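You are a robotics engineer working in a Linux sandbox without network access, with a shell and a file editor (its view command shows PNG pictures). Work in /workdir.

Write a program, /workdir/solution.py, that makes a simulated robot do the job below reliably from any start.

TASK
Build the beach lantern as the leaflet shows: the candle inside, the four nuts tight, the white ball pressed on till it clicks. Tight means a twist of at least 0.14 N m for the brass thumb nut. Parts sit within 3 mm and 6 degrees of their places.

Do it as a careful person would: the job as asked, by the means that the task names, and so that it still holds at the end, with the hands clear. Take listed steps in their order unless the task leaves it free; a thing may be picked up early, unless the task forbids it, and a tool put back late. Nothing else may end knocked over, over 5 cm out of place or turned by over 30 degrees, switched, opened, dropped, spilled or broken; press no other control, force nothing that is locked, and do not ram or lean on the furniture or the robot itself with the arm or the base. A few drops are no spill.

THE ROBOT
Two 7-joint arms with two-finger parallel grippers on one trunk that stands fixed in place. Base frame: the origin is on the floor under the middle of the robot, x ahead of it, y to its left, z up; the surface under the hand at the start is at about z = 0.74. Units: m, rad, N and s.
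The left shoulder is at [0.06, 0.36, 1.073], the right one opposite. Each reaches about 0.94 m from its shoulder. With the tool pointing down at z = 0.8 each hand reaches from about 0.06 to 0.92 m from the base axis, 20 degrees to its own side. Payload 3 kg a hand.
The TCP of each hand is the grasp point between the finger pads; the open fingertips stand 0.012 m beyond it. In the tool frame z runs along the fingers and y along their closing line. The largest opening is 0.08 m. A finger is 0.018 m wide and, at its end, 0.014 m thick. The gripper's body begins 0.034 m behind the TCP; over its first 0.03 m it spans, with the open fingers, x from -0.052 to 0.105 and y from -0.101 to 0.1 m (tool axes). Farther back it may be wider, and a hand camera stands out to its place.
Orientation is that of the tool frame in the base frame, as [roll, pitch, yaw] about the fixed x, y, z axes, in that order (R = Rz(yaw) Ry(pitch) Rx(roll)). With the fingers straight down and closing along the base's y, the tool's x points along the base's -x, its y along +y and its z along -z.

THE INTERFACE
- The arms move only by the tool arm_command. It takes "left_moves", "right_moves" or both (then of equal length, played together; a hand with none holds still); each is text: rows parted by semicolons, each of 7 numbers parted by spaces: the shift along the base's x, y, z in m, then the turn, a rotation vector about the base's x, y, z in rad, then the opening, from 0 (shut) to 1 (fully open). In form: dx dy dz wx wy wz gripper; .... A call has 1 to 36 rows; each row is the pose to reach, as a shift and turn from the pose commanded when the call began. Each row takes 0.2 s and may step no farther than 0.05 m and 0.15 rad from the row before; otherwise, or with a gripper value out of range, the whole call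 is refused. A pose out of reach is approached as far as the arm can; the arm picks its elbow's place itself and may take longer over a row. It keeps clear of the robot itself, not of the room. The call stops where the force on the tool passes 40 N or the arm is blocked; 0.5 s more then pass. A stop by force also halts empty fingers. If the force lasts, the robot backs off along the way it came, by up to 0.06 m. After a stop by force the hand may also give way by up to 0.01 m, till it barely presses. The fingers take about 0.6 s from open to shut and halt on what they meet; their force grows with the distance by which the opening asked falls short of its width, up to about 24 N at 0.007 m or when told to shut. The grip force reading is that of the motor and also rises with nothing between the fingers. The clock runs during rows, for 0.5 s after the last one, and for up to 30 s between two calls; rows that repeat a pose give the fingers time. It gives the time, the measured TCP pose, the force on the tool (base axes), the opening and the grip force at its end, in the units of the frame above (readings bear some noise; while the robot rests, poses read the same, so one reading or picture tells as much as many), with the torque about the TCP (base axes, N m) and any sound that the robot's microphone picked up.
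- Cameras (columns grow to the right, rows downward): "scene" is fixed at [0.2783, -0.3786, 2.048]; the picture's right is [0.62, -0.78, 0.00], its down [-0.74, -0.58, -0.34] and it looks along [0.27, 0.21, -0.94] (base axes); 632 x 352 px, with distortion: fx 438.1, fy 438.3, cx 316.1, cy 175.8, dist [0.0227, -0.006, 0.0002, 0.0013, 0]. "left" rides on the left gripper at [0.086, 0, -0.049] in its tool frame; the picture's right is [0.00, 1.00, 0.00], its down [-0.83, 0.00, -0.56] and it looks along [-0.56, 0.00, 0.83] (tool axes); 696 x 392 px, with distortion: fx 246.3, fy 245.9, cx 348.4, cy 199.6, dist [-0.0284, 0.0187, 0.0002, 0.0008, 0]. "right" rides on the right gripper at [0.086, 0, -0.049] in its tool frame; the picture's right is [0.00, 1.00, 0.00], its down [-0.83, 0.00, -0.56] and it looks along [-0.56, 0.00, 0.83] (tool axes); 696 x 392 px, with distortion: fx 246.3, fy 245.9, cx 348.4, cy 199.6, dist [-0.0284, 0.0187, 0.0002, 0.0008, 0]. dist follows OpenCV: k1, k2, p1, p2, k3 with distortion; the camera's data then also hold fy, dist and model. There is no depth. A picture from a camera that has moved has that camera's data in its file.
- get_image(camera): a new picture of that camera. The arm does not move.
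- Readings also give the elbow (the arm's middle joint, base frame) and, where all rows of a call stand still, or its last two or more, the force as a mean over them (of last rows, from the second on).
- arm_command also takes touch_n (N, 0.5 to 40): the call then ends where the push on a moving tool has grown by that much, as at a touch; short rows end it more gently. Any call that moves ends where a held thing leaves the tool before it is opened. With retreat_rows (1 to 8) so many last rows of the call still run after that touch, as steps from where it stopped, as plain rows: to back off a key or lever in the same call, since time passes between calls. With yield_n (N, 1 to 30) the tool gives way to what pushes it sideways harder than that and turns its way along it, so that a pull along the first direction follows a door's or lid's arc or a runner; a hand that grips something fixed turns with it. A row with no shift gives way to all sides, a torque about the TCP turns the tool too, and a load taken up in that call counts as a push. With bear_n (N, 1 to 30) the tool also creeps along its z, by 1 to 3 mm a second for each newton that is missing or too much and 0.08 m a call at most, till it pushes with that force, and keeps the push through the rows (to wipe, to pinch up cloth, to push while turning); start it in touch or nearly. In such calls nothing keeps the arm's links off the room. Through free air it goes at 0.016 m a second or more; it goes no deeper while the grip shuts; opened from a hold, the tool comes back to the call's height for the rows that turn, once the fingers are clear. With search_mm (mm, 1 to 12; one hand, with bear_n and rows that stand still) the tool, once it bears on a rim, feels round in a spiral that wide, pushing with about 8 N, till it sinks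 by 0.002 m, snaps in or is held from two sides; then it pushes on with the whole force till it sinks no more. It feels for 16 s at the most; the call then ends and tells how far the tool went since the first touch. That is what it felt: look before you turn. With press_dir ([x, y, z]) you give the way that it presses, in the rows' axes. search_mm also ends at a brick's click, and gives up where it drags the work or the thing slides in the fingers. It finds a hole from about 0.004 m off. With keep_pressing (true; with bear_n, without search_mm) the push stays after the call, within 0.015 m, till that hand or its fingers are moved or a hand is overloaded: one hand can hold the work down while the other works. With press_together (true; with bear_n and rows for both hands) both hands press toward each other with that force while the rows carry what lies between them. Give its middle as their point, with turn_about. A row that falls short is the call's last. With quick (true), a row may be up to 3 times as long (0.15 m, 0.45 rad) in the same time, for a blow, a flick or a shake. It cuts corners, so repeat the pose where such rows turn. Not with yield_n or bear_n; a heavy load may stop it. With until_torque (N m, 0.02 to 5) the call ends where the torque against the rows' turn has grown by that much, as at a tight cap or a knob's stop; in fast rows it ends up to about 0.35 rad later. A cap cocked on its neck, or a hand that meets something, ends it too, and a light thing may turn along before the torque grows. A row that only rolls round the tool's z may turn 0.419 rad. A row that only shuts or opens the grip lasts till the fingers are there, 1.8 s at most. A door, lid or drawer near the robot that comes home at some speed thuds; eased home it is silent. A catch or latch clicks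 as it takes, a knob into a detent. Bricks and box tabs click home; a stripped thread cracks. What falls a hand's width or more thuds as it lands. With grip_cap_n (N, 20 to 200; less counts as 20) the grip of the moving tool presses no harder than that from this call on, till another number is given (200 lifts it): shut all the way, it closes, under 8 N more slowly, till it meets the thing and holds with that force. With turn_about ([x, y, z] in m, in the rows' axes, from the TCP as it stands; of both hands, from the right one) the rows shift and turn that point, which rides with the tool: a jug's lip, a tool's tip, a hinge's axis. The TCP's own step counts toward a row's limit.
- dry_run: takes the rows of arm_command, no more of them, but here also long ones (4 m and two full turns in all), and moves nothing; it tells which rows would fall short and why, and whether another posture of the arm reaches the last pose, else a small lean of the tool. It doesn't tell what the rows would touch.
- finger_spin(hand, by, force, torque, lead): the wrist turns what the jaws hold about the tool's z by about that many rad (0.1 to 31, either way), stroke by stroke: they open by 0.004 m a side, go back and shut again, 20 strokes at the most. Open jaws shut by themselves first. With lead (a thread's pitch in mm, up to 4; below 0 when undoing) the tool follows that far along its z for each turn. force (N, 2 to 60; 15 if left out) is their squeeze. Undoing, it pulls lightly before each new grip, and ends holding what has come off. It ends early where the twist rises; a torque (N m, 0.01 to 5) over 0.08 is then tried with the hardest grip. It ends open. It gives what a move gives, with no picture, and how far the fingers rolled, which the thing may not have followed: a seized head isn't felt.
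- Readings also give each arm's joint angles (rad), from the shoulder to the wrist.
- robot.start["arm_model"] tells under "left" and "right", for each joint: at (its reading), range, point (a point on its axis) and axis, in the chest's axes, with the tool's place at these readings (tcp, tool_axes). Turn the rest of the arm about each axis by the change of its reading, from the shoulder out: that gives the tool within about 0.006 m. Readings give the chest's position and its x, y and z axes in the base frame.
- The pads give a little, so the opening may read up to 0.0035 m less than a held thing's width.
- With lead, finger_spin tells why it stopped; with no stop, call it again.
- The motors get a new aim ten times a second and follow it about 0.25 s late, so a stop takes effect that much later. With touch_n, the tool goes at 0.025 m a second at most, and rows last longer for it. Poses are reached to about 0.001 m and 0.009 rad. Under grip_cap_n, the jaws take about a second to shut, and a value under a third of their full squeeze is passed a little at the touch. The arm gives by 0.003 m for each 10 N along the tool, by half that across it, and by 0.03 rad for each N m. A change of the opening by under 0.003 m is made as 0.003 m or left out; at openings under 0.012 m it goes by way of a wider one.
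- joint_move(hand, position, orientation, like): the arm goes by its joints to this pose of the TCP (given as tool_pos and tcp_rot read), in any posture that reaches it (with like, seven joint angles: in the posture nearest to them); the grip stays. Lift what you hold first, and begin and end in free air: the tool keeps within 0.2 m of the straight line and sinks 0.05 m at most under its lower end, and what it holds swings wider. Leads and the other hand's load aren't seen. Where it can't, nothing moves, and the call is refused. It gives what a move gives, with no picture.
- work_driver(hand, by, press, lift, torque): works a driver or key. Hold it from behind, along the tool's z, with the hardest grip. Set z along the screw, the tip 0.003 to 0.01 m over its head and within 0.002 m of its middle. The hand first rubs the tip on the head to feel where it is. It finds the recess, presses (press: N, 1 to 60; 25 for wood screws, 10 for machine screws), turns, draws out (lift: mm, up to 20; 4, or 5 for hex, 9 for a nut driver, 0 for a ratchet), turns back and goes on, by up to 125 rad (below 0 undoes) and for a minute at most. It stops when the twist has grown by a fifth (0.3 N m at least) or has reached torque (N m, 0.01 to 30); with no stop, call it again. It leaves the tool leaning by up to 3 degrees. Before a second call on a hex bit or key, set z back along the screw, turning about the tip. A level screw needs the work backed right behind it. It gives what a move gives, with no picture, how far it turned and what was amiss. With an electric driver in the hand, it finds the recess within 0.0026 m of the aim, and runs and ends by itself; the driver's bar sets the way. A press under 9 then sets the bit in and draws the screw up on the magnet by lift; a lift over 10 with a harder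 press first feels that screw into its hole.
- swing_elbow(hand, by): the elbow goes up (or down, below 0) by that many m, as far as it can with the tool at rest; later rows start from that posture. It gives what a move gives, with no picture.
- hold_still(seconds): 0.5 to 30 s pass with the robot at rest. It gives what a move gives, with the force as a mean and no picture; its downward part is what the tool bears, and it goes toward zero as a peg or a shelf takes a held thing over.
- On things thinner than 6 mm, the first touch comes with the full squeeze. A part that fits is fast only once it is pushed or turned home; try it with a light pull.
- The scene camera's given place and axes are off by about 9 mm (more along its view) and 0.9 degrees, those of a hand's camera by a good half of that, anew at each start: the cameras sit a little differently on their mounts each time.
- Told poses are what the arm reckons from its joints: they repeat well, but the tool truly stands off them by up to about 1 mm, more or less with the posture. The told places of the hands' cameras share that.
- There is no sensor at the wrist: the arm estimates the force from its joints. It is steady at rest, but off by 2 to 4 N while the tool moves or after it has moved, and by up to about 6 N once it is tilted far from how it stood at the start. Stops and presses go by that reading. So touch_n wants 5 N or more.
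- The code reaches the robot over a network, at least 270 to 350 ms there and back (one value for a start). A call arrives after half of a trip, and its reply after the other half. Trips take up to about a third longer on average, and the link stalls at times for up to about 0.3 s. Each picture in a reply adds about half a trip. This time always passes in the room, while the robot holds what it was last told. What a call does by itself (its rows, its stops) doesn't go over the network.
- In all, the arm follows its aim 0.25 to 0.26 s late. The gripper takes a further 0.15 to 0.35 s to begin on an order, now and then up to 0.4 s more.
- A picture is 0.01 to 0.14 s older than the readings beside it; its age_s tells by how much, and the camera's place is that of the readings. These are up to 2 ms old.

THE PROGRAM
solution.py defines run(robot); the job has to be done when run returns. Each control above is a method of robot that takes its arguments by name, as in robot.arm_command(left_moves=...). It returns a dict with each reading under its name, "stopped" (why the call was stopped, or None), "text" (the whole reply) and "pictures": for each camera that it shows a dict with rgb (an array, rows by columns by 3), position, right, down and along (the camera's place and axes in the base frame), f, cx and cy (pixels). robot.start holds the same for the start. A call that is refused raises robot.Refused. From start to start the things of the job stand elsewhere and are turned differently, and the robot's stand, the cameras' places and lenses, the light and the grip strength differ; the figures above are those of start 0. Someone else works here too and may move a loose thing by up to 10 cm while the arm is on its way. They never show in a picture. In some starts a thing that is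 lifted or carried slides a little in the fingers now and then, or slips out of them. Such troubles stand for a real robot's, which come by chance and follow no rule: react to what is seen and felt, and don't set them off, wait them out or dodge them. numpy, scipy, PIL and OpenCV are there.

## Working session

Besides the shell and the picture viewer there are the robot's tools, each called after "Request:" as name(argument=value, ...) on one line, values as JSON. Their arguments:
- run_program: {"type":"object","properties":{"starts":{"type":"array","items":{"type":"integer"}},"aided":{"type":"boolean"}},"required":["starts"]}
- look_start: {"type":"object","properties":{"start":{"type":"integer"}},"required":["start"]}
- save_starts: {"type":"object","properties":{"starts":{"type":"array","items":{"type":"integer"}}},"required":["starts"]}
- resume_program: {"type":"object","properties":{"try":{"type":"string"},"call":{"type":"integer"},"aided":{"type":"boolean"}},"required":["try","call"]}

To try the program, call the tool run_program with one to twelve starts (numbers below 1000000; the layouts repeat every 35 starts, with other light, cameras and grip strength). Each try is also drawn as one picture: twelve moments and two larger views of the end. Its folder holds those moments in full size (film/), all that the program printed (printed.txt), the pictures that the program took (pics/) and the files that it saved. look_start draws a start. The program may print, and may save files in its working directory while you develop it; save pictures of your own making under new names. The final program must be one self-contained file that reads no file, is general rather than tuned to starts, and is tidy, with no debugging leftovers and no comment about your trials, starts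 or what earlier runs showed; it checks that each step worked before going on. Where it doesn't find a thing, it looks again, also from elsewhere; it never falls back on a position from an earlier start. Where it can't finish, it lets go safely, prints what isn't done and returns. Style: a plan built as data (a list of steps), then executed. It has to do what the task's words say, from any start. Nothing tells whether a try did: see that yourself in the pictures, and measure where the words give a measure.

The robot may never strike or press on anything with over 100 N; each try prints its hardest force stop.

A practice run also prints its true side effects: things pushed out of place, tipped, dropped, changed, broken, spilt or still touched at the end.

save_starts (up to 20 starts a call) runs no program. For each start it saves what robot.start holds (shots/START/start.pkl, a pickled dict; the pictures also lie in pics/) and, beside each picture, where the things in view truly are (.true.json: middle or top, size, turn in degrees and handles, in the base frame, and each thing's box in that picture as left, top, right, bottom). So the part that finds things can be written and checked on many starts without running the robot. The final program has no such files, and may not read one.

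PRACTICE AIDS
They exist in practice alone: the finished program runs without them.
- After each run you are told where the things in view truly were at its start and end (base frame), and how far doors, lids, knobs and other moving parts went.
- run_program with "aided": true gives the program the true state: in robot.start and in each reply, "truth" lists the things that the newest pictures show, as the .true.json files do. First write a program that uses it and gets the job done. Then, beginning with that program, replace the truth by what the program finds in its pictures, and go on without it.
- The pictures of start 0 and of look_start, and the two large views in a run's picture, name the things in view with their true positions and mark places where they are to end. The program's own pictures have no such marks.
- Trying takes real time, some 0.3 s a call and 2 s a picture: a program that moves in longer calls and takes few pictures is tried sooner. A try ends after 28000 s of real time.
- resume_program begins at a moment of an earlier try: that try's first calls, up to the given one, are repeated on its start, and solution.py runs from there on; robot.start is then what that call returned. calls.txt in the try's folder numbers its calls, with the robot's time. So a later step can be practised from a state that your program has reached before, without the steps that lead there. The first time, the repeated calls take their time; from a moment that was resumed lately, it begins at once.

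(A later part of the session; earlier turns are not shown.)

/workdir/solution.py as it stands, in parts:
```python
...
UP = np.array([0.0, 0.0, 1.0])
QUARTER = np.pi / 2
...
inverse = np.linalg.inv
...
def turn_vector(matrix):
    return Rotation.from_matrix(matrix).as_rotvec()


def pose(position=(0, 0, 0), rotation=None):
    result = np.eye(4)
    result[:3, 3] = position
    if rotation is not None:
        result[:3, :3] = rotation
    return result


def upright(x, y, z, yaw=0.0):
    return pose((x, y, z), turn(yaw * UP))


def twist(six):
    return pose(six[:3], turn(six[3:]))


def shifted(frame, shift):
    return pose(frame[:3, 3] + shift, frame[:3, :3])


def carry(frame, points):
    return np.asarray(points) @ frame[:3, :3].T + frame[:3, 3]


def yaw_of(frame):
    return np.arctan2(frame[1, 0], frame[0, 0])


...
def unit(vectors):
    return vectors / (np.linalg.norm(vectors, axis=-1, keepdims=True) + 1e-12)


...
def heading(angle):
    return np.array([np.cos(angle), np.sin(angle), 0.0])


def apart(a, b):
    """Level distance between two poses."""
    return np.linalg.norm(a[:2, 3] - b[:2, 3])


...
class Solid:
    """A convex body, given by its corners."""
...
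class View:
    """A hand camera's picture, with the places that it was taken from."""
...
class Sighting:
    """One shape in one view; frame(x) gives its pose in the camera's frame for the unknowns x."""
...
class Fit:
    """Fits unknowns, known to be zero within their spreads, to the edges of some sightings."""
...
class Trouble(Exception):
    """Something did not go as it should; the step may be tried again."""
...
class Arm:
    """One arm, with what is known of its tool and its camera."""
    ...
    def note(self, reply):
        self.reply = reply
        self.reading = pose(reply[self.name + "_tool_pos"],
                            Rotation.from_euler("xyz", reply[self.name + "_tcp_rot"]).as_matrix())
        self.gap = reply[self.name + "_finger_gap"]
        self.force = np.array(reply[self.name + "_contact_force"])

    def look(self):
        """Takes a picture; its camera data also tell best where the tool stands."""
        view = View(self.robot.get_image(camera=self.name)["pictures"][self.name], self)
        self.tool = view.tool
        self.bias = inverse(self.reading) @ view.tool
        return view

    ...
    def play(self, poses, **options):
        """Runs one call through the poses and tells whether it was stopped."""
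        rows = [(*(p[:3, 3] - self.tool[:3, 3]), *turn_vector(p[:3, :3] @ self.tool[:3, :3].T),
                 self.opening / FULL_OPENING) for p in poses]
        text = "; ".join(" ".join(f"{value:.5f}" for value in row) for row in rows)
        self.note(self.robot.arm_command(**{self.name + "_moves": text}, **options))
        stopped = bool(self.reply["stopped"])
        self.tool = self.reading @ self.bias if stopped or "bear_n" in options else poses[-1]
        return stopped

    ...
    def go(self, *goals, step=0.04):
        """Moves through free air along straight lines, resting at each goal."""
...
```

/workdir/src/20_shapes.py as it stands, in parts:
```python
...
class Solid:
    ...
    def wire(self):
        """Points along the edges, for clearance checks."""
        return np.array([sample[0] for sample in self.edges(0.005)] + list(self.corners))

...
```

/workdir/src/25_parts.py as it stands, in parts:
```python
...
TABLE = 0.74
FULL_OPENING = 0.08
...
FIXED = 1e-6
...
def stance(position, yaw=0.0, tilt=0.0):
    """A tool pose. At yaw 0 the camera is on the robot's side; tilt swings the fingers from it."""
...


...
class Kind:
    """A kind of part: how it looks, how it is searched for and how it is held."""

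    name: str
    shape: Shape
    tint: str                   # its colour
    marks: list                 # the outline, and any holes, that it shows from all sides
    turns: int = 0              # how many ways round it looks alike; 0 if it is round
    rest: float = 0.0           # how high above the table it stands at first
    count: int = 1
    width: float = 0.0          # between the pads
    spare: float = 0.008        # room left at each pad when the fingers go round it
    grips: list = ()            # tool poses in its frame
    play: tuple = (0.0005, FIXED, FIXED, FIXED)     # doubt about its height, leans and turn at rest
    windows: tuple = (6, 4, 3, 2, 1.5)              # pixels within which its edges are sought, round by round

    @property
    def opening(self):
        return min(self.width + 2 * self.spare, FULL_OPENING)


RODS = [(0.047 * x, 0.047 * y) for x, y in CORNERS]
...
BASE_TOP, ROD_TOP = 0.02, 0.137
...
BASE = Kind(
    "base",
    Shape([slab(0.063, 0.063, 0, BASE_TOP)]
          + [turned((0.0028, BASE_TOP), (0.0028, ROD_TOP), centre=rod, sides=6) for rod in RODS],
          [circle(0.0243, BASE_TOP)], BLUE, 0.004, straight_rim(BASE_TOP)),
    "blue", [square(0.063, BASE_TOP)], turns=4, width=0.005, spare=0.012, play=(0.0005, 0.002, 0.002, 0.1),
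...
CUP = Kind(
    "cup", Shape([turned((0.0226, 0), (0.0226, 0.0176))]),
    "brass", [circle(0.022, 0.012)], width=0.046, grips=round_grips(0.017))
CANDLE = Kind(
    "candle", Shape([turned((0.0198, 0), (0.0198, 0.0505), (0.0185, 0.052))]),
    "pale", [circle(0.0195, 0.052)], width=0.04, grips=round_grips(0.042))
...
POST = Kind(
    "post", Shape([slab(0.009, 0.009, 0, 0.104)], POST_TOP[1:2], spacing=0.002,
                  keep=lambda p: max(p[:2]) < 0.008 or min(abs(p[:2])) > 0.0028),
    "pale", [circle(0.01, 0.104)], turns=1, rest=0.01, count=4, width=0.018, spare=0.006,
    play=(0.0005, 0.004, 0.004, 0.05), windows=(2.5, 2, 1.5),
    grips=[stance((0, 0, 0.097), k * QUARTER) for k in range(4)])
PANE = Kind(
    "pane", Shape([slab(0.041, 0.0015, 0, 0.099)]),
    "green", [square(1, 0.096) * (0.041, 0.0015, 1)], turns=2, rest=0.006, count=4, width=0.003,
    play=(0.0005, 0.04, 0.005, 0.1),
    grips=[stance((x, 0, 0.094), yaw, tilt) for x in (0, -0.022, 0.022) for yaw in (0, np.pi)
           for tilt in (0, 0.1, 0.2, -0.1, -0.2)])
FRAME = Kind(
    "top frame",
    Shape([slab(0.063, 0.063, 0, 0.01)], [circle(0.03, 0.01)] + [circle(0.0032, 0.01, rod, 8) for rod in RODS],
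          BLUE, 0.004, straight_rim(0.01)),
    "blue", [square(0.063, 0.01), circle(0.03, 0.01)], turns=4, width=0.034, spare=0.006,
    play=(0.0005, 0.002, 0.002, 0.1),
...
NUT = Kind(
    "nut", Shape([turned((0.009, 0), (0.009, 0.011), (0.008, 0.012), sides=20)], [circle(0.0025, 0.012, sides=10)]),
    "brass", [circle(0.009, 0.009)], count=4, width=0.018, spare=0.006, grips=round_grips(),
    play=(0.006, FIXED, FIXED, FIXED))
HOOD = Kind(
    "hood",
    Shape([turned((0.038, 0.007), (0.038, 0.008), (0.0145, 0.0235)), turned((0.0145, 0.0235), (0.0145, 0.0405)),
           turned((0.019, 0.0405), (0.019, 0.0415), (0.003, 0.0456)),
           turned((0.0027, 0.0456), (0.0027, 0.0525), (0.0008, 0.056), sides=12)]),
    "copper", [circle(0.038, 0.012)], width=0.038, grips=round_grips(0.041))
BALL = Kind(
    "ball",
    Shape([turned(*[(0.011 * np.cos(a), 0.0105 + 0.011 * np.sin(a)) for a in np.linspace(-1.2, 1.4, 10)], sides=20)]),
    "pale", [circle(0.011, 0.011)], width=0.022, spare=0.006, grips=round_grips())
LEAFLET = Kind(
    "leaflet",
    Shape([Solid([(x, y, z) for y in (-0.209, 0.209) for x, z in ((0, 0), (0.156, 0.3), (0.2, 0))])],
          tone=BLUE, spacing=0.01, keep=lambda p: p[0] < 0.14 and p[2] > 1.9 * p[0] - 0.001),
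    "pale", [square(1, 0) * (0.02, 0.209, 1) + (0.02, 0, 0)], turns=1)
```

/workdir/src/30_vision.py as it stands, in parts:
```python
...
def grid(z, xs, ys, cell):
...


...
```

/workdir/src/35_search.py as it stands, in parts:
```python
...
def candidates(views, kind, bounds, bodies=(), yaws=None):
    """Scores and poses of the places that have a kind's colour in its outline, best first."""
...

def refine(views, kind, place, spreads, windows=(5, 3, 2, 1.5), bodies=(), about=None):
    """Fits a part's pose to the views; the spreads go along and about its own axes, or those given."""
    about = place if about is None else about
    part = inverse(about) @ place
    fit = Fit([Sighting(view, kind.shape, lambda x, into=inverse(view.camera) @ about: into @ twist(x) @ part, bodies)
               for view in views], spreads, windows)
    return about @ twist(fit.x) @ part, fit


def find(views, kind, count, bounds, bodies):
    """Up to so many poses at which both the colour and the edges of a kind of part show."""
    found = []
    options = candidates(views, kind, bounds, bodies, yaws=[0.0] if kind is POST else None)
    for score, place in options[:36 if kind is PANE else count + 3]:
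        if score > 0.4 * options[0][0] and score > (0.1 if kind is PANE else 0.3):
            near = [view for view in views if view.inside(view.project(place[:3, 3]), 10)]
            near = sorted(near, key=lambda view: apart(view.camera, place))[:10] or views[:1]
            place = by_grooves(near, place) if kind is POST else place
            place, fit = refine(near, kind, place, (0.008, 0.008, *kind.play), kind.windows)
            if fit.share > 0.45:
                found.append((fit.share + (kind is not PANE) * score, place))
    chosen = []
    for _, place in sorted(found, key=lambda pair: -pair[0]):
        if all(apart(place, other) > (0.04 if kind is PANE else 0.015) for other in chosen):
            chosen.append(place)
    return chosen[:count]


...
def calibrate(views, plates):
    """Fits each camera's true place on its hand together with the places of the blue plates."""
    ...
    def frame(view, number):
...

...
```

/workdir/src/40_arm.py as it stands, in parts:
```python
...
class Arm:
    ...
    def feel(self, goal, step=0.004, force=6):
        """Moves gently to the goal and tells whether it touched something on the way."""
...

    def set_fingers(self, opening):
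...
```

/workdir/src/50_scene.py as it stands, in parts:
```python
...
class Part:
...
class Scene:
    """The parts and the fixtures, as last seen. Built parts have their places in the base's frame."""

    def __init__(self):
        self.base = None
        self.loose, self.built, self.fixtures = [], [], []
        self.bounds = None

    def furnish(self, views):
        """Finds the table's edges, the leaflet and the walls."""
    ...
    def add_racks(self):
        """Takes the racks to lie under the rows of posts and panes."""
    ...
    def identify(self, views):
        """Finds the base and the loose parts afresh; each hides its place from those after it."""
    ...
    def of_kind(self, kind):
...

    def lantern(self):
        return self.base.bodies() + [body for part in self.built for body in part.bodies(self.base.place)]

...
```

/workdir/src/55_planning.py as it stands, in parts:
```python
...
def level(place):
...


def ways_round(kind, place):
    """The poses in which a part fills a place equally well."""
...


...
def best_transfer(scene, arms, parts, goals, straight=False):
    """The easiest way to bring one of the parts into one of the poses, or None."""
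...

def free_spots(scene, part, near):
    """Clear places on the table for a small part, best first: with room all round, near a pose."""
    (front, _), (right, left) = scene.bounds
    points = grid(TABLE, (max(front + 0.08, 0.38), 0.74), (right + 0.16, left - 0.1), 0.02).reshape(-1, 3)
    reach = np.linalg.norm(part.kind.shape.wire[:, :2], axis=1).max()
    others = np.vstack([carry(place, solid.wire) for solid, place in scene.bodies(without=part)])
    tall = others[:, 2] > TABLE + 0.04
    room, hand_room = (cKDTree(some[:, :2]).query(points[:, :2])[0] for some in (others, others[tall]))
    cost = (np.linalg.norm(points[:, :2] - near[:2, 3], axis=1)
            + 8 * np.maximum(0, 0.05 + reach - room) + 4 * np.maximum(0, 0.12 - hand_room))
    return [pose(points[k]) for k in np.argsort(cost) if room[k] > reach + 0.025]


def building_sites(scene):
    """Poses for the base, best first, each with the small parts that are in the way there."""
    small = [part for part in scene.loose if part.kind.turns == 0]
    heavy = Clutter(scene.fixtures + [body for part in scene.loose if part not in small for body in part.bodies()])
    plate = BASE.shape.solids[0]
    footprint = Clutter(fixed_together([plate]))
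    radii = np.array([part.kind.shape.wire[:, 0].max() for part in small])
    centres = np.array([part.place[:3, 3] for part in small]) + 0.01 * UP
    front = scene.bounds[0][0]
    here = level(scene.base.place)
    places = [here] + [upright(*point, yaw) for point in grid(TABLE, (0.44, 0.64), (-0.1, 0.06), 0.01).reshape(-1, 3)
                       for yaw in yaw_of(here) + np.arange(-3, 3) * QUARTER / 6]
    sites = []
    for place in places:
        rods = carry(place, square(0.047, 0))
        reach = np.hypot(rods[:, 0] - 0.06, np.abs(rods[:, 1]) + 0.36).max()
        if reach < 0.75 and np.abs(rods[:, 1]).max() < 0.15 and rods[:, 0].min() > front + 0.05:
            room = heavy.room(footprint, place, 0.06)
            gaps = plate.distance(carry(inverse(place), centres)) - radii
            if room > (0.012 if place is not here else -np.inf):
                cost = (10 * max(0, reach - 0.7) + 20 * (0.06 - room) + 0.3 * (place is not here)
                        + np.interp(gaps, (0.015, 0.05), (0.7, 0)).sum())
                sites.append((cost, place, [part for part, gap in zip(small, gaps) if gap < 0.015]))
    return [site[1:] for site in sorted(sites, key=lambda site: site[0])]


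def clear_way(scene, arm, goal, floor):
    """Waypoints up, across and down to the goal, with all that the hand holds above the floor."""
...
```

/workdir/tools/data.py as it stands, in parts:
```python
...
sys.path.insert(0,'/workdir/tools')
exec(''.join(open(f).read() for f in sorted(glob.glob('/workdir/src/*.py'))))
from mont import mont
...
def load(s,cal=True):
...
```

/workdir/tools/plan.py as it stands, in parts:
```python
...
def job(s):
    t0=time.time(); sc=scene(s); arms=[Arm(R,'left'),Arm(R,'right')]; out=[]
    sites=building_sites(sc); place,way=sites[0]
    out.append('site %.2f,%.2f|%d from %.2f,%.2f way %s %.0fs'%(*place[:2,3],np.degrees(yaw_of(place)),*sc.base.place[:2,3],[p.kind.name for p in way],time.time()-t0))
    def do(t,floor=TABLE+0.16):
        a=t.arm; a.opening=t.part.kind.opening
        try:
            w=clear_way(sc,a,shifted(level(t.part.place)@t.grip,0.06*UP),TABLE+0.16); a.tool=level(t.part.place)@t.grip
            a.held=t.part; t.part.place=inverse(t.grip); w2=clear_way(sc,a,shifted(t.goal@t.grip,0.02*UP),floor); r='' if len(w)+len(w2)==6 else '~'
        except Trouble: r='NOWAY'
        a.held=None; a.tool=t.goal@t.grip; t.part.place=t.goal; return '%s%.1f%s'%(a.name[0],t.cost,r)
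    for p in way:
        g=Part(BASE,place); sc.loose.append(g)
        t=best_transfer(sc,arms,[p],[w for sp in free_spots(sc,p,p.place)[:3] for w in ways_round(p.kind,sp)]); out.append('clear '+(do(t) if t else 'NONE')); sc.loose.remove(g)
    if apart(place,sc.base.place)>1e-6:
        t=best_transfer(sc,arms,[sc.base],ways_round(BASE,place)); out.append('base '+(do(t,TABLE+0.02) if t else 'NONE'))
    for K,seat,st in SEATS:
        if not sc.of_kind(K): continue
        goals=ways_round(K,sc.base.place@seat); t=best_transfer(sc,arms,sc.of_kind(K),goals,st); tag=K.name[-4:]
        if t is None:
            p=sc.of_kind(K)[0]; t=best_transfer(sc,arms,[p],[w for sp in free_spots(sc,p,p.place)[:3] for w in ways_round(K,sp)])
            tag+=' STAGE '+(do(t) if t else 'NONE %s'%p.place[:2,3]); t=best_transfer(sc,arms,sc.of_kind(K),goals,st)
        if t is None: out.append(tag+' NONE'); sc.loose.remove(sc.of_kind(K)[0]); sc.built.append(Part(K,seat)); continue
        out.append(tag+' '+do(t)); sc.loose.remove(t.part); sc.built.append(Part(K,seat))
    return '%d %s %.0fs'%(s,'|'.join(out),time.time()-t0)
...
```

```bash
cd /workdir; cat > src/60_steps.py <<'E'


# ---------------------------------------------------------------------------------------------
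# The steps
# ---------------------------------------------------------------------------------------------

LOOKOUTS = {"left": ((0.38, 0.05), (0.68, 0.05), (0.68, 0.2), (0.68, 0.35), (0.38, 0.3)),
            "right": ((0.38, -0.17), (0.68, -0.17), (0.72, -0.38), (0.38, -0.38))}
CALIBRATION = ((0, 0, 0), (-1.4, 0, 0), (0, 0.3, 0.06), (1.4, 0, 0), (0, -0.4, 0.03))   # yaw, tilt, set back
HOVER = 0.06


@dataclass
class Seat:
    """Where a part belongs."""

    kind: Kind
    place: np.ndarray           # in the base's frame
    entry: float                # height of its underside where it first meets the lantern
    straight: bool = False      # whether the fingers have to point straight down


class Builder:
    """The robot at work on the lantern."""

    def __init__(self, robot):
        self.robot = robot
        self.arms = [Arm(robot, "left"), Arm(robot, "right")]
        self.scene = Scene()

    # Getting about

    def make_room(self, arm):
        """Parks the other arm."""
        for other in self.arms:
            if other is not arm and apart(other.tool, other.home) > 0.01:
                if self.scene.base is None:
                    other.go(other.home)
                else:
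                    other.go(*clear_way(self.scene, other, other.home, self.scene.top() + 0.02))

    def travel(self, arm, goal, floor=None):
        self.make_room(arm)
        arm.go(*clear_way(self.scene, arm, goal, floor or self.scene.top() + 0.02))

    def tour(self, arm, stances):
        """Takes a picture from each of the stances, which are above everything."""
        self.make_room(arm)
        arm.opening = FULL_OPENING
        views = []
        for tool in stances:
            arm.go(tool)
            views.append(arm.look())
        return views

    # Looking

    def overview(self):
        return [view for arm in self.arms for view in self.tour(arm, [stance((x, y, 1.05)) for x, y in LOOKOUTS[arm.name]])]

    def survey(self):
        """Calibrates the hand cameras on the blue plates, and finds the fixtures and the parts."""
        views = self.overview()
        for arm in self.arms:
            arm.wood = unit(np.median([view.wood for view in views if view.arm is arm], axis=0))
        plates = [(kind, candidates(views, kind, ((0.3, 1.0), (-0.6, 0.36)))[0][1]) for kind in (BASE, FRAME)]
        for arm in reversed(self.arms):
            x, y = plates[0][1][:2, 3]
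            centre = pose((x, arm.side * max(arm.side * y, -0.13), 0.93))
            azimuth = arm.azimuth(centre)
            beyond = max(0, np.linalg.norm((centre[:3, 3] - arm.shoulder)[:2]) - 0.7)
            views += self.tour(arm, [stance(centre[:3, 3] - heading(azimuth) * (beyond + back), azimuth + yaw, tilt)
                                     for yaw, tilt, back in CALIBRATION])
        if calibrate(views, plates).share < 0.7:
            raise Trouble("the pictures don't agree with each other")
        self.scene.furnish(views)
        self.scene.identify(views)
        self.scene.add_racks()

    def confirm(self, views, part):
        """Corrects a standing part's place from close by."""
        place, fit = refine(views, part.kind, part.place, (0.004, 0.004, *part.kind.play), (8, 5, 3, 2, 1.5),
                            self.scene.bodies(without=part))
        if fit.shares[-1] < 0.4:
            raise Trouble(f"the {part.kind.name} is not where it was")
        part.place = place

    def check_hold(self, arm):
        """Measures how the part sits in the fingers; gives the picture."""
        view, part = arm.look(), arm.held
        if abs(arm.gap - part.kind.width) > 0.005:
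            raise Trouble(f"the {part.kind.name} is not in the fingers")
        part.place, fit = refine([view], part.kind, part.place, (0.002, 0.0005, 0.002, 0.01, part.kind.sway, 0.01),
                                 (8, 5, 3, 2, 1.5), about=view.tool, held=True)
        return view

    def sight_lantern(self, view):
        """Corrects the base's place from a picture."""
        scene, held = self.scene, view.arm.held
        blockers = (held.bodies(view.tool) if held else []) + scene.bodies(without=held)
        blockers = [body for body in blockers if body[0] not in BASE.shape.solids]
        place, fit = refine([view], BASE, scene.base.place, (0.003, 0.003, 0.0005, 0.002, 0.002, 0.02), bodies=blockers)
        if fit.share < 0.4:
            raise Trouble("the lantern is not where it was")
        scene.base.place = level(place)

    # Handling

    def pick(self, transfer, lift):
        arm, part = transfer.arm, transfer.part
        arm.opening = part.kind.opening
        self.travel(arm, shifted(level(part.place) @ transfer.grip, HOVER * UP))
        views = []
        for height in (0.02, 0):
            views.append(arm.look())
            self.confirm(views, part)
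            tool = level(part.place) @ transfer.grip
            if arm.feel(shifted(tool, height * UP)):
                part.failed.append(tool)
                raise Trouble(f"the hand met something on its way to the {part.kind.name}")
        arm.set_fingers(0)
        arm.held, part.place = part, inverse(transfer.grip)
        arm.go(shifted(arm.tool, lift * UP), step=0.015)
        self.check_hold(arm)

    def let_go(self, arm):
        part = arm.held
        arm.set_fingers(part.kind.opening)
        arm.held, part.place = None, arm.tool @ part.place
        arm.go(shifted(arm.tool, 0.04 * UP), step=0.015)

    def move(self, part, spots):
        """Stands a part in one of the spots on the table."""
        transfer = best_transfer(self.scene, self.arms, [part], [way for spot in spots for way in ways_round(part.kind, spot)])
        if transfer is None:
            raise Trouble(f"the {part.kind.name} can't be reached")
        arm = transfer.arm
        self.pick(transfer, 0.03)
        self.travel(arm, shifted(transfer.goal, 0.02 * UP) @ inverse(part.place), TABLE + (0.02 if part.kind is BASE else 0.07))
        self.check_hold(arm)
        arm.feel(shifted(transfer.goal, -0.004 * UP) @ inverse(part.place), step=0.002)
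        self.let_go(arm)
        part.place = transfer.goal
        self.confirm([arm.look()], part)

    def place_base(self):
        """Brings the base to where both hands reach all of it."""
        scene = self.scene
        site, in_the_way = building_sites(scene)[0]
        for part in in_the_way:
            self.move(part, free_spots(scene, part, site)[:3])
        if apart(site, scene.base.place) > 0.001:
            self.move(scene.base, [site])

    def fetch(self, seat):
        """Picks up a part for the seat; gives the arm, and the pose for the part in the base's frame."""
        scene = self.scene
        parts = scene.of_kind(seat.kind)
        if not parts:
            raise Trouble(f"no {seat.kind.name} is to be seen")
        goals = ways_round(seat.kind, scene.base.place @ seat.place)
        transfer = best_transfer(scene, self.arms, parts, goals, seat.straight)
        if transfer is None:
            self.move(parts[0], free_spots(scene, parts[0])[:3])
            transfer = best_transfer(scene, self.arms, parts, goals, seat.straight)
        if transfer is None:
            raise Trouble(f"no grip on the {seat.kind.name} suits its place")
        self.pick(transfer, 0.04)
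        return transfer.arm, inverse(scene.base.place) @ transfer.goal

    def tool_for(self, arm, goal, height):
        """The tool pose that holds the part over its goal with its underside at that height."""
        return self.scene.base.place @ shifted(goal, (height - goal[2, 3]) * UP) @ inverse(arm.held.place)

    def line_up(self, arm, seat, goal):
        """Brings the held part to just above its entry."""
        self.travel(arm, self.tool_for(arm, goal, self.scene.top() - TABLE + 0.022))
        self.sight_lantern(self.check_hold(arm))
        if arm.feel(self.tool_for(arm, goal, seat.entry + 0.008)):
            raise Trouble(f"the {seat.kind.name} met something above its place")
        self.sight_lantern(self.check_hold(arm))

    def short_of(self, arm, goal):
        """How far the held part stands above its goal."""
        return (arm.tool @ arm.held.place)[2, 3] - (self.scene.base.place @ goal)[2, 3]

    def insert(self, seat):
        arm, goal = self.fetch(seat)
        self.line_up(arm, seat, goal)
        for attempt in range(4):
            arm.go(self.tool_for(arm, goal, seat.entry + 0.003))
            touched = arm.feel(self.tool_for(arm, goal, seat.entry - 0.006), step=0.0015)
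            if not touched:
                touched = arm.feel(self.tool_for(arm, goal, goal[2, 3] - 0.005), step=0.003)
            self.check_hold(arm)
            if self.short_of(arm, goal) < 0.002:
                break
            arm.go(self.tool_for(arm, goal, seat.entry + 0.008), step=0.01)
            self.sight_lantern(self.check_hold(arm))
        else:
            raise Trouble(f"the {seat.kind.name} won't go in")
        self.leave(arm, goal)

    def leave(self, arm, goal):
        part = arm.held
        self.let_go(arm)
        self.scene.loose.remove(part)
        self.scene.built.append(Part(part.kind, goal))
        arm.look()

    def screw_on(self, seat):
        arm, goal = self.fetch(seat)
        self.line_up(arm, seat, goal)
        arm.feel(self.tool_for(arm, goal, seat.entry - 0.006), step=0.0015)
        self.check_hold(arm)
        for _ in range(3):
            arm.note(self.robot.finger_spin(hand=arm.name, by=31, lead=0.8, torque=0.2))
            arm.tool = arm.reading @ arm.bias
            arm.look()
        self.leave(arm, goal)

    def press_on(self, seat):
        arm, goal = self.fetch(seat)
        self.line_up(arm, seat, goal)
        arm.feel(self.tool_for(arm, goal, goal[2, 3] - 0.015), step=0.0015, force=30)
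        self.check_hold(arm)
        self.leave(arm, goal)

    def stand_clear(self):
        self.make_room(None)
E
cat > src/90_run.py <<'E'


# ---------------------------------------------------------------------------------------------
# The plan, in the leaflet's order
# ---------------------------------------------------------------------------------------------

PLAN = [
    ("look over the table", Builder.survey),
    ("bring the base within reach", Builder.place_base),
    ("set the cup into the base", Builder.insert, Seat(CUP, pose(0.017 * UP), BASE_TOP)),
    ("stand the candle in the cup", Builder.insert, Seat(CANDLE, pose(0.0185 * UP), 0.035)),
    *[(f"slide post {k + 1} over its rod", Builder.insert, Seat(POST, upright(*RODS[k], 0.016, (k + 2) * QUARTER), ROD_TOP))
      for k in range(4)],
    *[(f"slide pane {k + 1} into its grooves", Builder.insert,
       Seat(PANE, upright(0, 0, BASE_TOP, k * QUARTER) @ upright(0, 0.047, 0), 0.12)) for k in range(4)],
    ("lay the top frame on", Builder.insert, Seat(FRAME, pose(0.12 * UP), ROD_TOP)),
    *[(f"screw nut {k + 1} tight", Builder.screw_on, Seat(NUT, upright(*RODS[k], 0.13), ROD_TOP, straight=True))
      for k in (0, 2, 1, 3)],
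    ("set the hood into the frame", Builder.insert, Seat(HOOD, pose(0.123 * UP), 0.13)),
    ("press the ball on", Builder.press_on, Seat(BALL, pose(0.1686 * UP), 0.179, straight=True)),
    ("take the hands away", Builder.stand_clear),
]


def run(robot):
    builder = Builder(robot)
    for name, action, *arguments in PLAN:
        action(builder, *arguments)
E
python3 - <<'E'
p='/workdir/src/25_parts.py'; s=open(p).read()
s=s.replace("""    windows: tuple = (6""","""    sway: float = 0.02          # how far it may swing between the pads
    windows: tuple = (6""")
s=s.replace("play=(0.0005, 0.004, 0.004, 0.05), windows","play=(0.0005, 0.004, 0.004, 0.05), sway=0.05, windows")
s=s.replace("play=(0.0005, 0.04, 0.005, 0.1),","play=(0.0005, 0.04, 0.005, 0.1), sway=0.05,")
s=s.replace("width=0.022, spare=0.006,","width=0.022, spare=0.006, sway=FIXED,")
open(p,'w').write(s)
p='/workdir/src/35_search.py'; s=open(p).read()
a=s.index("def refine("); b=s.index("def find(")
s=s[:a]+'''def refine(views, kind, place, spreads, windows=(5, 3, 2, 1.5), bodies=()):
    """Fits a standing part's pose to the views; the spreads go along and about its own axes."""
    fit = Fit([Sighting(view, kind.shape, lambda x, seen=inverse(view.camera) @ place: seen @ twist(x), bodies)
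               for view in views], spreads, windows)
    return place @ twist(fit.x), fit


def refine_held(view, kind, place, spreads, windows=(8, 5, 3, 2, 1.5), bodies=()):
    """Fits a held part's pose in the tool's frame; the spreads go along and about the tool's axes."""
    tool = inverse(view.camera) @ view.tool
    fit = Fit([Sighting(view, kind.shape, lambda x: tool @ twist(x) @ place, bodies)], spreads, windows)
    return twist(fit.x) @ place, fit


'''+s[b:]
open(p,'w').write(s)
p='/workdir/src/60_steps.py'; s=open(p).read()
s=s.replace("""refine([view], part.kind, part.place, (0.002, 0.0005, 0.002, 0.01, part.kind.sway, 0.01),
                                 (8, 5, 3, 2, 1.5), about=view.tool, held=True)""","""refine_held(view, part.kind, part.place, (0.002, 0.0005, 0.002, 0.01, part.kind.sway, 0.01))""")
open(p,'w').write(s)
p='/workdir/src/50_scene.py'; s=open(p).read()
s=s.replace("""    def lantern(self):""","""    def top(self):
        \"\"\"The height of the lantern's top, or of its rods.\"\"\"
        return TABLE + max([ROD_TOP] + [part.place[2, 3] + part.kind.shape.height for part in self.built])

    def lantern(self):""")
open(p,'w').write(s)
p='/workdir/src/55_planning.py'; s=open(p).read()
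a=s.index("def free_spots("); b=s.index("def building_sites(")
s=s[:a]+'''def free_spots(scene, part, site=None):
    """Near places on the table with room all round for a small part, best first."""
    (front, _), (right, left) = scene.bounds
    points = grid(TABLE, (max(front + 0.08, 0.38), 0.74), (right + 0.16, left - 0.1), 0.02).reshape(-1, 3)
    reach = np.linalg.norm(part.kind.shape.wire[:, :2], axis=1).max()
    bodies = scene.bodies(without=part) + ([] if site is None else Part(BASE, site).bodies())
    others = np.vstack([carry(place, solid.wire) for solid, place in bodies])
    tall = others[:, 2] > TABLE + 0.04
    room, hand_room = (cKDTree(some[:, :2]).query(points[:, :2])[0] for some in (others, others[tall]))
    cost = (np.linalg.norm(points - part.place[:3, 3], axis=1)
            + 8 * np.maximum(0, 0.05 + reach - room) + 4 * np.maximum(0, 0.12 - hand_room))
    return [pose(points[k]) for k in np.argsort(cost) if room[k] > max(reach + 0.025, 0.065)]


'''+s[b:]
s=s.replace("+ 0.3 * (place is not here)","+ 0.3 * (place is not here)\n                        + 3 * np.linalg.norm(place[:2, 3] - (0.52, -0.02))")
open(p,'w').write(s)
E
cat > dev/95_dev.py <<'E'


# ---- dev harness ----
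import pickle, base64, zlib, time, traceback
np.set_printoptions(precision=4, suppress=True, linewidth=200)
KINDS = {k.name: k for k in (BASE, CUP, CANDLE, POST, PANE, FRAME, NUT, HOOD, BALL, LEAFLET)}
RESUME = None
STOP_AFTER = None
DEV = dict(calls=0, t=0.0, fits=[], states={})

def log(*a):
    with open("log.txt", "a") as f:
        print("[%d %.0f]" % (DEV["calls"], DEV["t"]), *a, file=f)

class Counted:
    def __init__(s, robot): s.robot = robot; s.start = robot.start; s.Refused = robot.Refused
    def __getattr__(s, name):
        def call(**k):
            r = getattr(s.robot, name)(**k); DEV["calls"] += 1; DEV["t"] = r.get("t", DEV["t"])
            if name == "get_image":
                for p in r["pictures"].values(): p["call"] = DEV["calls"]
            else:
                h = k.get("hand") or ("left" if "left_moves" in k else "right")
                opts = {a: b for a, b in k.items() if not a.endswith("_moves")}
                if opts or r.get("stopped") or "ound" in r["text"]:
                    log(" ", name, h, opts, "pos", np.array(r[h + "_tool_pos"]), "F", r[h + "_contact_force"], "gap", r[h + "_finger_gap"], "stop:", r.get("stopped"),
                        {a: b for a, b in r.items() if not a.startswith(("left", "right", "chest")) and a not in ("t", "text", "pictures", "stopped", "truth")})
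                if name != "arm_command" or "search_mm" in k: log("   TEXT", r["text"][:600].replace("\n", " / "))
            if "truth" in r: DEV["truth"] = r["truth"]
            return r
        return call

_view_init = View.__init__
def _vi(self, picture, arm):
    _view_init(self, picture, arm); self.call = picture.get("call")
View.__init__ = _vi

def six(m): return np.r_[m[:3, 3] * 1e3, np.degrees(turn_vector(m[:3, :3]))].round(1)
def vinfo(v): return (v.call, v.arm.name, v.gap, v.arm.mount_error, v.arm.wood)
_refine, _refine_held = refine, refine_held
def refine(views, kind, place, spreads, windows=(5, 3, 2, 1.5), bodies=()):
    out, fit = _refine(views, kind, place, spreads, windows, bodies)
    if len(views) < 4 and DEV.get("on"):
        DEV["fits"].append(("stand", [vinfo(v) for v in views], kind.name, place, out))
        log("  fit%d" % (len(DEV["fits"]) - 1), kind.name, "at", out[:3, 3], "yaw %.1f" % np.degrees(yaw_of(out)), "d", six(inverse(place) @ out), "sh", np.round(fit.shares, 2), fit.count)
    return out, fit
def refine_held(view, kind, place, spreads, windows=(8, 5, 3, 2, 1.5), bodies=()):
    out, fit = _refine_held(view, kind, place, spreads, windows, bodies)
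    DEV["fits"].append(("held", [vinfo(view)], kind.name, view.tool @ place, view.tool @ out))
    w = view.tool @ out
    log("  fit%d" % (len(DEV["fits"]) - 1), "held", kind.name, "at", w[:3, 3], "d", six(out @ inverse(place)), "sh %.2f" % fit.share, fit.count, "gap", view.gap)
    return out, fit

def dump_state(b):
    sc = b.scene
    P = lambda p: {**vars(p), "kind": p.kind.name}
    return dict(arms=[{k: v for k, v in vars(a).items() if k not in ("robot", "reply", "held")} for a in b.arms],
                base=sc.base and P(sc.base), loose=[P(p) for p in sc.loose], built=[P(p) for p in sc.built],
                fixtures=[(s.corners, p) for s, p in sc.fixtures],
                rest={k: v for k, v in vars(sc).items() if k not in ("base", "loose", "built", "fixtures")})
def load_state(b, d):
    sc = b.scene
    P = lambda p: Part(**{**p, "kind": KINDS[p["kind"]]})
    for a, v in zip(b.arms, d["arms"]): vars(a).update(v)
    sc.base = d["base"] and P(d["base"]); sc.loose = [P(p) for p in d["loose"]]; sc.built = [P(p) for p in d["built"]]
    sc.fixtures = [(Solid(c), p) for c, p in d["fixtures"]]; vars(sc).update(d["rest"])

def _wrap(k, name, action):
    def step(b, *args):
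        DEV["states"].setdefault(k, (DEV["calls"], dump_state(b)))
        log("STEP", k, name)
        try:
            return action(b, *args)
        except Exception as e:
            log("RAISED", repr(e) if isinstance(e, Trouble) else traceback.format_exc()); raise
        finally:
            DEV["on"] = True
            DEV["states"][k + 1] = (DEV["calls"], dump_state(b))
            pickle.dump(DEV, open("dev.pkl", "wb"))
    return step
PLAN = [(name, _wrap(k, name, action), *rest) for k, (name, action, *rest) in enumerate(PLAN)]

_run = run
def run(robot):
    global PLAN
    PLAN = PLAN[:STOP_AFTER]
    if RESUME:
        k, calls, state = pickle.loads(zlib.decompress(base64.b64decode(RESUME)))
        DEV["calls"] = calls; DEV["on"] = True; PLAN = PLAN[k:]
        init = Builder.__init__
        def resumed(self, robot):
            init(self, robot); load_state(self, state)
        Builder.__init__ = resumed
    try:
        _run(Counted(robot))
    except Trouble as e:
        print("TROUBLE", e)
    log("END")
E
cat > tools/build.py <<'E'
"""build.py [final] [stop=N] [from=RUNDIR:STEP] [extra=file]"""
import sys,glob,pickle,base64,zlib
o=dict((a.split('=',1)+[1])[:2] for a in sys.argv[1:])
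s=''.join(open(f).read() for f in sorted(glob.glob('/workdir/src/*.py')))
if 'final' not in o:
    d=open('/workdir/dev/95_dev.py').read()
    if 'stop' in o: d=d.replace('STOP_AFTER = None','STOP_AFTER = '+o['stop'])
    if 'from' in o:
        r,k=o['from'].split(':'); calls,state=pickle.load(open(f'/workdir/runs/{r}/dev.pkl','rb'))['states'][int(k)]
        d=d.replace('RESUME = None','RESUME = %r'%base64.b64encode(zlib.compress(pickle.dumps((int(k),calls,state)))))
        print('resume',r,'call',calls)
    if 'extra' in o: s+=open(o['extra']).read()
    s+=d
open('/workdir/solution.py','w').write(s); compile(s,'solution.py','exec')
E
python3 tools/build.py; sed -i 's/free_spots(sc,p,p.place)\[:3\] for w in ways_round(p.kind/free_spots(sc,p)[:3] for w in ways_round(p.kind/; s/free_spots(sc,p,p.place)/free_spots(sc,p)/' tools/plan.py; OMP_NUM_THREADS=1 timeout 550 python3 tools/plan.py
```

```text
0 site 0.44,0.05|19 from 0.63,-0.10 way [] 1s|base r0.7~|cup r0.4|ndle l0.2|post l0.4|post r0.3|post l0.6|post l0.6|pane l0.3|pane l0.5|pane l0.6|pane l1.0|rame r0.5|nut l0.3|nut r1.3|nut STAGE r2.2 r0.3|nut STAGE NONE [ 0.883 -0.343] NONE|hood r0.0|ball r0.2 3s
1 site 0.44,0.04|68 from 0.56,-0.14 way [] 1s|base r0.7~|cup r0.5|ndle STAGE r1.2 r0.2|post l0.3|post l0.5|post l0.9|post r0.4|pane l1.0|pane l1.5|pane l2.5|rame r0.5|nut r0.3|nut r0.3|nut r0.3|nut r0.3|hood r0.0|ball r0.3 4s
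3 site 0.52,-0.02|41 from 0.55,-0.03 way [] 1s|base r0.7|cup r0.5|ndle r0.2|post l0.3|post l0.8|post l0.7|post l0.3|pane l0.5|pane l0.6|pane l1.1|pane l1.6|rame r0.5|nut r0.4|nut l0.4|nut r0.6|nut r0.7|hood r0.0|ball STAGE r3.2NOWAY r0.2 4s
9 site 0.47,0.02|57 from 0.75,-0.06 way [] 0s|base r0.8|cup r0.5|ndle r0.2|post l0.3|post l0.4|post l0.9|post l0.4|pane l1.3|pane l1.5|pane l1.4|pane l1.6|rame r0.5|nut l0.3|nut r0.3|nut r0.6|nut STAGE r2.5 r0.3|hood r4.1|ball r1.0 3s
11 site 0.50,-0.09|-12 from 0.65,-0.05 way ['candle'] 1s|clear NONE|base l0.7|cup r0.6|ndle STAGE NONE [ 0.528 -0.103] NONE|post r0.5|post l0.3|post l0.5|post l0.7|pane l0.3|pane l0.3|pane l0.3|pane l0.3|rame r0.6|nut l0.3|nut r0.3|nut l0.5~|nut STAGE r1.7 r0.3|hood r0.3|ball r0.3 5s
21 site 0.52,-0.03|-11 from 0.60,-0.06 way [] 1s|base l0.7|cup r0.4|ndle r0.2|post l0.5|post l0.3|post l0.5|post l0.6|pane l0.3|pane l0.3|pane l0.3|pane l0.4|rame r2.1|nut r0.3|nut r0.4|nut l0.7~|nut STAGE l1.6 l0.3|hood r0.0|ball r0.2 3s
4 site 0.44,0.03|114 from 0.70,-0.03 way [] 1s|base r0.7~|cup r0.5|ndle r0.2|post r0.3|post l0.7|post l0.5|post l0.6|pane l0.9|pane l0.7|pane l0.9|pane l0.8|rame r0.5|nut r0.3|nut r0.3|nut r0.3|nut r0.6~|hood r4.2|ball r0.2 4s
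7 site 0.44,-0.10|86 from 0.70,-0.06 way ['candle'] 1s|clear NONE|base r0.7|cup r0.6|ndle STAGE NONE [ 0.51  -0.146] NONE|post r0.3|post r0.6|post l0.5|post l0.4|pane l0.8|pane l0.9|pane l1.1|pane l1.4|rame r0.7|nut r0.3|nut l0.3|nut STAGE r1.6 r0.3|nut STAGE l1.1 r0.3|hood r0.2|ball r0.2 6s
10 site 0.50,-0.05|33 from 0.50,-0.05 way [] 1s|cup r0.4|ndle r0.2|post l0.4|post r0.3|post r0.5|post l0.6|pane l0.3|pane l0.4|pane l0.3|pane l0.5|rame r0.5|nut r0.3|nut r0.5|nut l1.3|nut STAGE NONE [ 0.879 -0.297] NONE|hood r0.0 3s
13 site 0.44,-0.08|64 from 0.71,-0.04 way [] 1s|base l0.7|cup r0.5|ndle r0.2|post l0.2|post r0.4|post l0.9|post l0.4|pane l0.2|pane l0.4|pane l0.7|pane l1.2|rame r0.6|nut r0.3|nut r0.3|nut r0.6|nut STAGE r4.0 r0.3|hood r3.3|ball r0.2 4s
16 site 0.52,-0.02|-44 from 0.71,-0.02 way [] 1s|base r0.7~|cup r0.4|ndle r0.2|post l0.3|post l0.4|post l0.8|post l0.4|pane l1.3|pane l1.5|pane l1.4|pane l1.6|rame r0.7|nut r0.3|nut l0.5~|nut r0.6|nut STAGE r2.3 r0.3|hood r1.7|ball r0.2~ 4s
19 site 0.44,0.05|98 from 0.69,-0.05 way [] 1s|base r0.7|cup r0.5|ndle r0.2|post l0.3|post l0.8|post r0.9|post r0.8|pane l0.6|pane l0.7|pane l1.0|pane l1.2|rame r1.0|nut r0.3|nut l0.3|nut r0.5|nut STAGE NONE [ 0.525 -0.034] NONE|hood r0.1|ball r0.2~ 5s
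22 site 0.47,0.03|39 from 0.70,-0.07 way [] 1s|base r0.7~|cup r0.8|ndle r0.2|post l0.3|post l0.3|post l0.8|post l0.5|pane l0.3|pane l0.4|pane l0.3|pane l0.7|rame r0.5|nut r0.3|nut r0.4|nut r0.5|nut STAGE l2.7 l0.3|hood r0.3|ball r0.2 4s
25 site 0.46,-0.01|26 from 0.64,-0.06 way ['candle'] 1s|clear NONE|base r0.7|cup r0.5|ndle STAGE NONE [ 0.431 -0.05 ] NONE|post l0.3|post r0.3|post l0.7|post l0.5|pane l0.3|pane l0.5|pane l0.3|pane l0.5|rame r0.5|nut r0.3|nut l0.6~|nut STAGE l1.4 r0.3|nut STAGE l1.5 r0.3|hood r0.7|ball r0.4 5s
27 site 0.44,0.04|15 from 0.71,-0.04 way [] 1s|base r0.7|cup r0.4|ndle r0.2|post l0.4|post l0.3|post l0.6|post l0.5|pane l0.3|pane l0.5|pane l0.7|pane l1.1|rame r0.5|nut r0.3|nut r0.3|nut STAGE l3.5 r0.4|nut STAGE NONE [0.542 0.06 ] NONE|hood r0.3|ball STAGE r2.5~ r0.2 5s
30 site 0.44,-0.02|27 from 0.70,-0.06 way [] 1s|base r0.7|cup r0.4|ndle r0.2|post l0.3|post l0.7|post l0.7|post l0.3|pane l0.5|pane l0.3|pane l0.7|pane l0.9|rame r0.5|nut l0.3|nut r0.3|nut l0.6|nut r1.0|hood r0.3|ball r0.2 4s
32 site 0.49,-0.03|17 from 0.60,-0.14 way [] 1s|base r0.7|cup STAGE r3.3 r0.4|ndle STAGE r2.3 r0.2|post l0.4|post l0.3|post l0.6|post l0.7|pane l1.3|pane l1.6|pane l1.5|pane l2.1|rame r0.5|nut r0.3|nut l0.6~|nut r1.0|nut r1.1|hood r0.1|ball STAGE r1.6 r0.2 4s
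```

Request:
run_program(starts=[21,30,4,16])

```text
start 21: the program ran to its end; ended at 118 s after 55 calls; force stops 0; side effects: none; picture: runs/009_start21/film.png
truly, at the start (base frame, m): lantern base middle [0.605, -0.064, 0.809], turned 19.0 degrees; grooved post middle [0.59, 0.123, 0.802], turned -100.0 degrees; sea-glass pane middle [0.745, 0.099, 0.795], turned -9.0 degrees; grooved post middle [0.598, 0.172, 0.802], turned -100.0 degrees; sea-glass pane middle [0.753, 0.148, 0.795], turned -9.0 degrees; grooved post middle [0.607, 0.222, 0.802], turned -100.0 degrees; sea-glass pane middle [0.761, 0.197, 0.795], turned -9.0 degrees; grooved post middle [0.616, 0.271, 0.802], turned -100.0 degrees; sea-glass pane middle [0.768, 0.247, 0.795], turned -9.0 degrees; brass candle cup middle [0.692, -0.231, 0.749], turned -168.0 degrees; cream votive candle middle [0.444, -0.251, 0.769], turned 136.0 degrees; top frame middle [0.901, -0.403, 0.745], turned 155.0 degrees; copper hood middle [0.561, -0.398, 0.768], turned -107.0 degrees; brass thumb nut middle [0.867, 0.274, 0.746], turned -7.0 degrees; brass thumb nut middle [0.759, -0.307, 0.746], turned 147.0 degrees; brass thumb nut middle [0.774, -0.202, 0.746], turned 157.0 degrees
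truly, at the end (base frame, m): lantern base middle [0.532, -0.042, 0.809], turned 3.0 degrees; grooved post middle [0.59, 0.123, 0.802], turned -100.0 degrees; sea-glass pane middle [0.745, 0.099, 0.795], turned -9.0 degrees; grooved post middle [0.598, 0.172, 0.802], turned -100.0 degrees; sea-glass pane middle [0.753, 0.148, 0.795], turned -9.0 degrees; grooved post middle [0.607, 0.222, 0.802], turned -100.0 degrees; sea-glass pane middle [0.761, 0.197, 0.795], turned -9.0 degrees; grooved post middle [0.616, 0.271, 0.802], turned -100.0 degrees; sea-glass pane middle [0.768, 0.247, 0.795], turned -9.0 degrees; brass candle cup middle [0.692, -0.231, 0.749], turned -168.0 degrees; cream votive candle middle [0.444, -0.251, 0.769], turned 136.0 degrees; top frame middle [0.901, -0.403, 0.745], turned 155.0 degrees; copper hood middle [0.561, -0.398, 0.768], turned -107.0 degrees; brass thumb nut middle [0.867, 0.274, 0.746], turned -7.0 degrees; brass thumb nut middle [0.759, -0.307, 0.746], turned 147.0 degrees; brass thumb nut middle [0.774, -0.202, 0.746], turned 157.0 degrees
TROUBLE the base is not where it was

start 30: the program ran to its end; ended at 469 s after 233 calls; force stops 0; side effects: lantern pane is still touched; picture: runs/009_start30/film.png
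truly, at the start (base frame, m): lantern base middle [0.703, -0.058, 0.809], turned 73.0 degrees; grooved post middle [0.663, 0.088, 0.802], turned -90.0 degrees; sea-glass pane middle [0.771, 0.079, 0.795], turned 4.0 degrees; grooved post middle [0.663, 0.138, 0.802], turned -90.0 degrees; sea-glass pane middle [0.767, 0.129, 0.795], turned 4.0 degrees; grooved post middle [0.663, 0.188, 0.802], turned -90.0 degrees; sea-glass pane middle [0.764, 0.178, 0.795], turned 4.0 degrees; grooved post middle [0.663, 0.238, 0.802], turned -90.0 degrees; sea-glass pane middle [0.761, 0.228, 0.795], turned 4.0 degrees; brass candle cup middle [0.676, -0.187, 0.749], turned 60.0 degrees; cream votive candle middle [0.545, -0.125, 0.769], turned -21.0 degrees; top frame middle [0.788, -0.238, 0.745], turned -90.0 degrees; copper hood middle [0.792, -0.445, 0.768], turned 161.0 degrees; brass thumb nut middle [0.774, 0.32, 0.746], turned -132.0 degrees; brass thumb nut middle [0.837, -0.354, 0.746], turned -124.0 degrees; brass thumb nut middle [0.546, 0.039, 0.746], turned 70.0 degrees
truly, at the end (base frame, m): lantern base middle [0.438, -0.027, 0.809], turned 112.0 degrees; grooved post middle [0.376, -0.001, 0.808], turned -68.0 degrees; sea-glass pane middle [0.771, 0.079, 0.795], turned 4.0 degrees; grooved post middle [0.412, -0.089, 0.808], turned 22.0 degrees; sea-glass pane middle [0.767, 0.129, 0.795], turned 4.0 degrees; grooved post middle [0.464, 0.033, 0.808], turned -158.0 degrees; sea-glass pane middle [0.453, -0.072, 0.913], turned -155.0 degrees; grooved post middle [0.499, -0.053, 0.808], turned 110.0 degrees; sea-glass pane middle [0.394, -0.046, 0.809], turned -68.0 degrees; brass candle cup middle [0.438, -0.028, 0.765], turned 84.0 degrees; cream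 votive candle middle [0.439, -0.029, 0.788], turned -14.0 degrees; top frame middle [0.788, -0.238, 0.745], turned -90.0 degrees; copper hood middle [0.792, -0.445, 0.768], turned 161.0 degrees; brass thumb nut middle [0.774, 0.32, 0.746], turned -132.0 degrees; brass thumb nut middle [0.837, -0.354, 0.746], turned -124.0 degrees; brass thumb nut middle [0.546, 0.039, 0.746], turned 70.0 degrees
TROUBLE the pane won't go in

start 4: the program ran to its end; ended at 287 s after 133 calls; force stops 0; side effects: lantern post is still touched; picture: runs/009_start4/film.png
truly, at the start (base frame, m): lantern base middle [0.698, -0.035, 0.809], turned -96.0 degrees; grooved post middle [0.576, 0.085, 0.802], turned -116.0 degrees; sea-glass pane middle [0.789, 0.136, 0.795], turned -10.0 degrees; grooved post middle [0.598, 0.13, 0.802], turned -116.0 degrees; sea-glass pane middle [0.798, 0.185, 0.795], turned -10.0 degrees; grooved post middle [0.62, 0.174, 0.802], turned -116.0 degrees; sea-glass pane middle [0.807, 0.234, 0.795], turned -10.0 degrees; grooved post middle [0.642, 0.219, 0.802], turned -116.0 degrees; sea-glass pane middle [0.816, 0.283, 0.795], turned -10.0 degrees; brass candle cup middle [0.657, -0.415, 0.749], turned -174.0 degrees; cream votive candle middle [0.569, -0.072, 0.769], turned -168.0 degrees; top frame middle [0.8, -0.258, 0.745], turned -89.0 degrees; copper hood middle [0.935, -0.382, 0.768], turned 146.0 degrees; brass thumb nut middle [0.654, -0.209, 0.746], turned -91.0 degrees; brass thumb nut middle [0.64, -0.27, 0.746], turned 129.0 degrees; brass thumb nut middle [0.507, -0.264, 0.746], turned 54.0 degrees
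truly, at the end (base frame, m): lantern base middle [0.439, 0.03, 0.809], turned -67.0 degrees; grooved post middle [0.576, 0.085, 0.802], turned -116.0 degrees; sea-glass pane middle [0.789, 0.136, 0.795], turned -10.0 degrees; grooved post middle [0.377, 0.055, 0.933], turned -67.0 degrees; sea-glass pane middle [0.798, 0.185, 0.795], turned -10.0 degrees; grooved post middle [0.62, 0.174, 0.802], turned -116.0 degrees; sea-glass pane middle [0.807, 0.234, 0.795], turned -10.0 degrees; grooved post middle [0.642, 0.219, 0.802], turned -116.0 degrees; sea-glass pane middle [0.816, 0.283, 0.795], turned -10.0 degrees; brass candle cup middle [0.438, 0.031, 0.765], turned -121.0 degrees; cream votive candle middle [0.439, 0.032, 0.788], turned -160.0 degrees; top frame middle [0.8, -0.258, 0.745], turned -89.0 degrees; copper hood middle [0.935, -0.382, 0.768], turned 146.0 degrees; brass thumb nut middle [0.654, -0.209, 0.746], turned -91.0 degrees; brass thumb nut middle [0.64, -0.27, 0.746], turned 129.0 degrees; brass thumb nut middle [0.507, -0.264, 0.746], turned 54.0 degrees
TROUBLE the post won't go in

start 16: the program ran to its end; ended at 221 s after 110 calls; force stops 0; side effects: lantern candle is still touched; picture: runs/009_start16/film.png
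truly, at the start (base frame, m): lantern base middle [0.708, -0.023, 0.809], turned -89.0 degrees; grooved post middle [0.701, 0.09, 0.802], turned -96.0 degrees; sea-glass pane middle [0.82, 0.13, 0.795], turned -14.0 degrees; grooved post middle [0.707, 0.14, 0.802], turned -96.0 degrees; sea-glass pane middle [0.832, 0.179, 0.795], turned -14.0 degrees; grooved post middle [0.712, 0.189, 0.802], turned -96.0 degrees; sea-glass pane middle [0.844, 0.227, 0.795], turned -14.0 degrees; grooved post middle [0.718, 0.239, 0.802], turned -96.0 degrees; sea-glass pane middle [0.856, 0.276, 0.795], turned -14.0 degrees; brass candle cup middle [0.66, -0.331, 0.749], turned -32.0 degrees; cream votive candle middle [0.628, -0.209, 0.769], turned 65.0 degrees; top frame middle [0.838, -0.237, 0.745], turned -90.0 degrees; copper hood middle [0.879, -0.358, 0.768], turned -86.0 degrees; brass thumb nut middle [0.747, -0.154, 0.746], turned 19.0 degrees; brass thumb nut middle [0.577, 0.099, 0.746], turned 79.0 degrees; brass thumb nut middle [0.819, -0.045, 0.746], turned -163.0 degrees
truly, at the end (base frame, m): lantern base middle [0.521, -0.02, 0.809], turned -45.0 degrees; grooved post middle [0.701, 0.09, 0.802], turned -96.0 degrees; sea-glass pane middle [0.82, 0.13, 0.795], turned -14.0 degrees; grooved post middle [0.707, 0.14, 0.802], turned -96.0 degrees; sea-glass pane middle [0.832, 0.179, 0.795], turned -14.0 degrees; grooved post middle [0.712, 0.189, 0.802], turned -96.0 degrees; sea-glass pane middle [0.844, 0.227, 0.795], turned -14.0 degrees; grooved post middle [0.718, 0.239, 0.802], turned -96.0 degrees; sea-glass pane middle [0.856, 0.276, 0.795], turned -14.0 degrees; brass candle cup middle [0.522, -0.021, 0.765], turned -1.0 degrees; cream votive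 candle middle [0.519, -0.019, 0.811], turned 96.0 degrees; top frame middle [0.838, -0.237, 0.745], turned -90.0 degrees; copper hood middle [0.879, -0.358, 0.768], turned -86.0 degrees; brass thumb nut middle [0.747, -0.154, 0.746], turned 19.0 degrees; brass thumb nut middle [0.577, 0.099, 0.746], turned 79.0 degrees; brass thumb nut middle [0.819, -0.045, 0.746], turned -163.0 degrees
TROUBLE the candle won't go in
```

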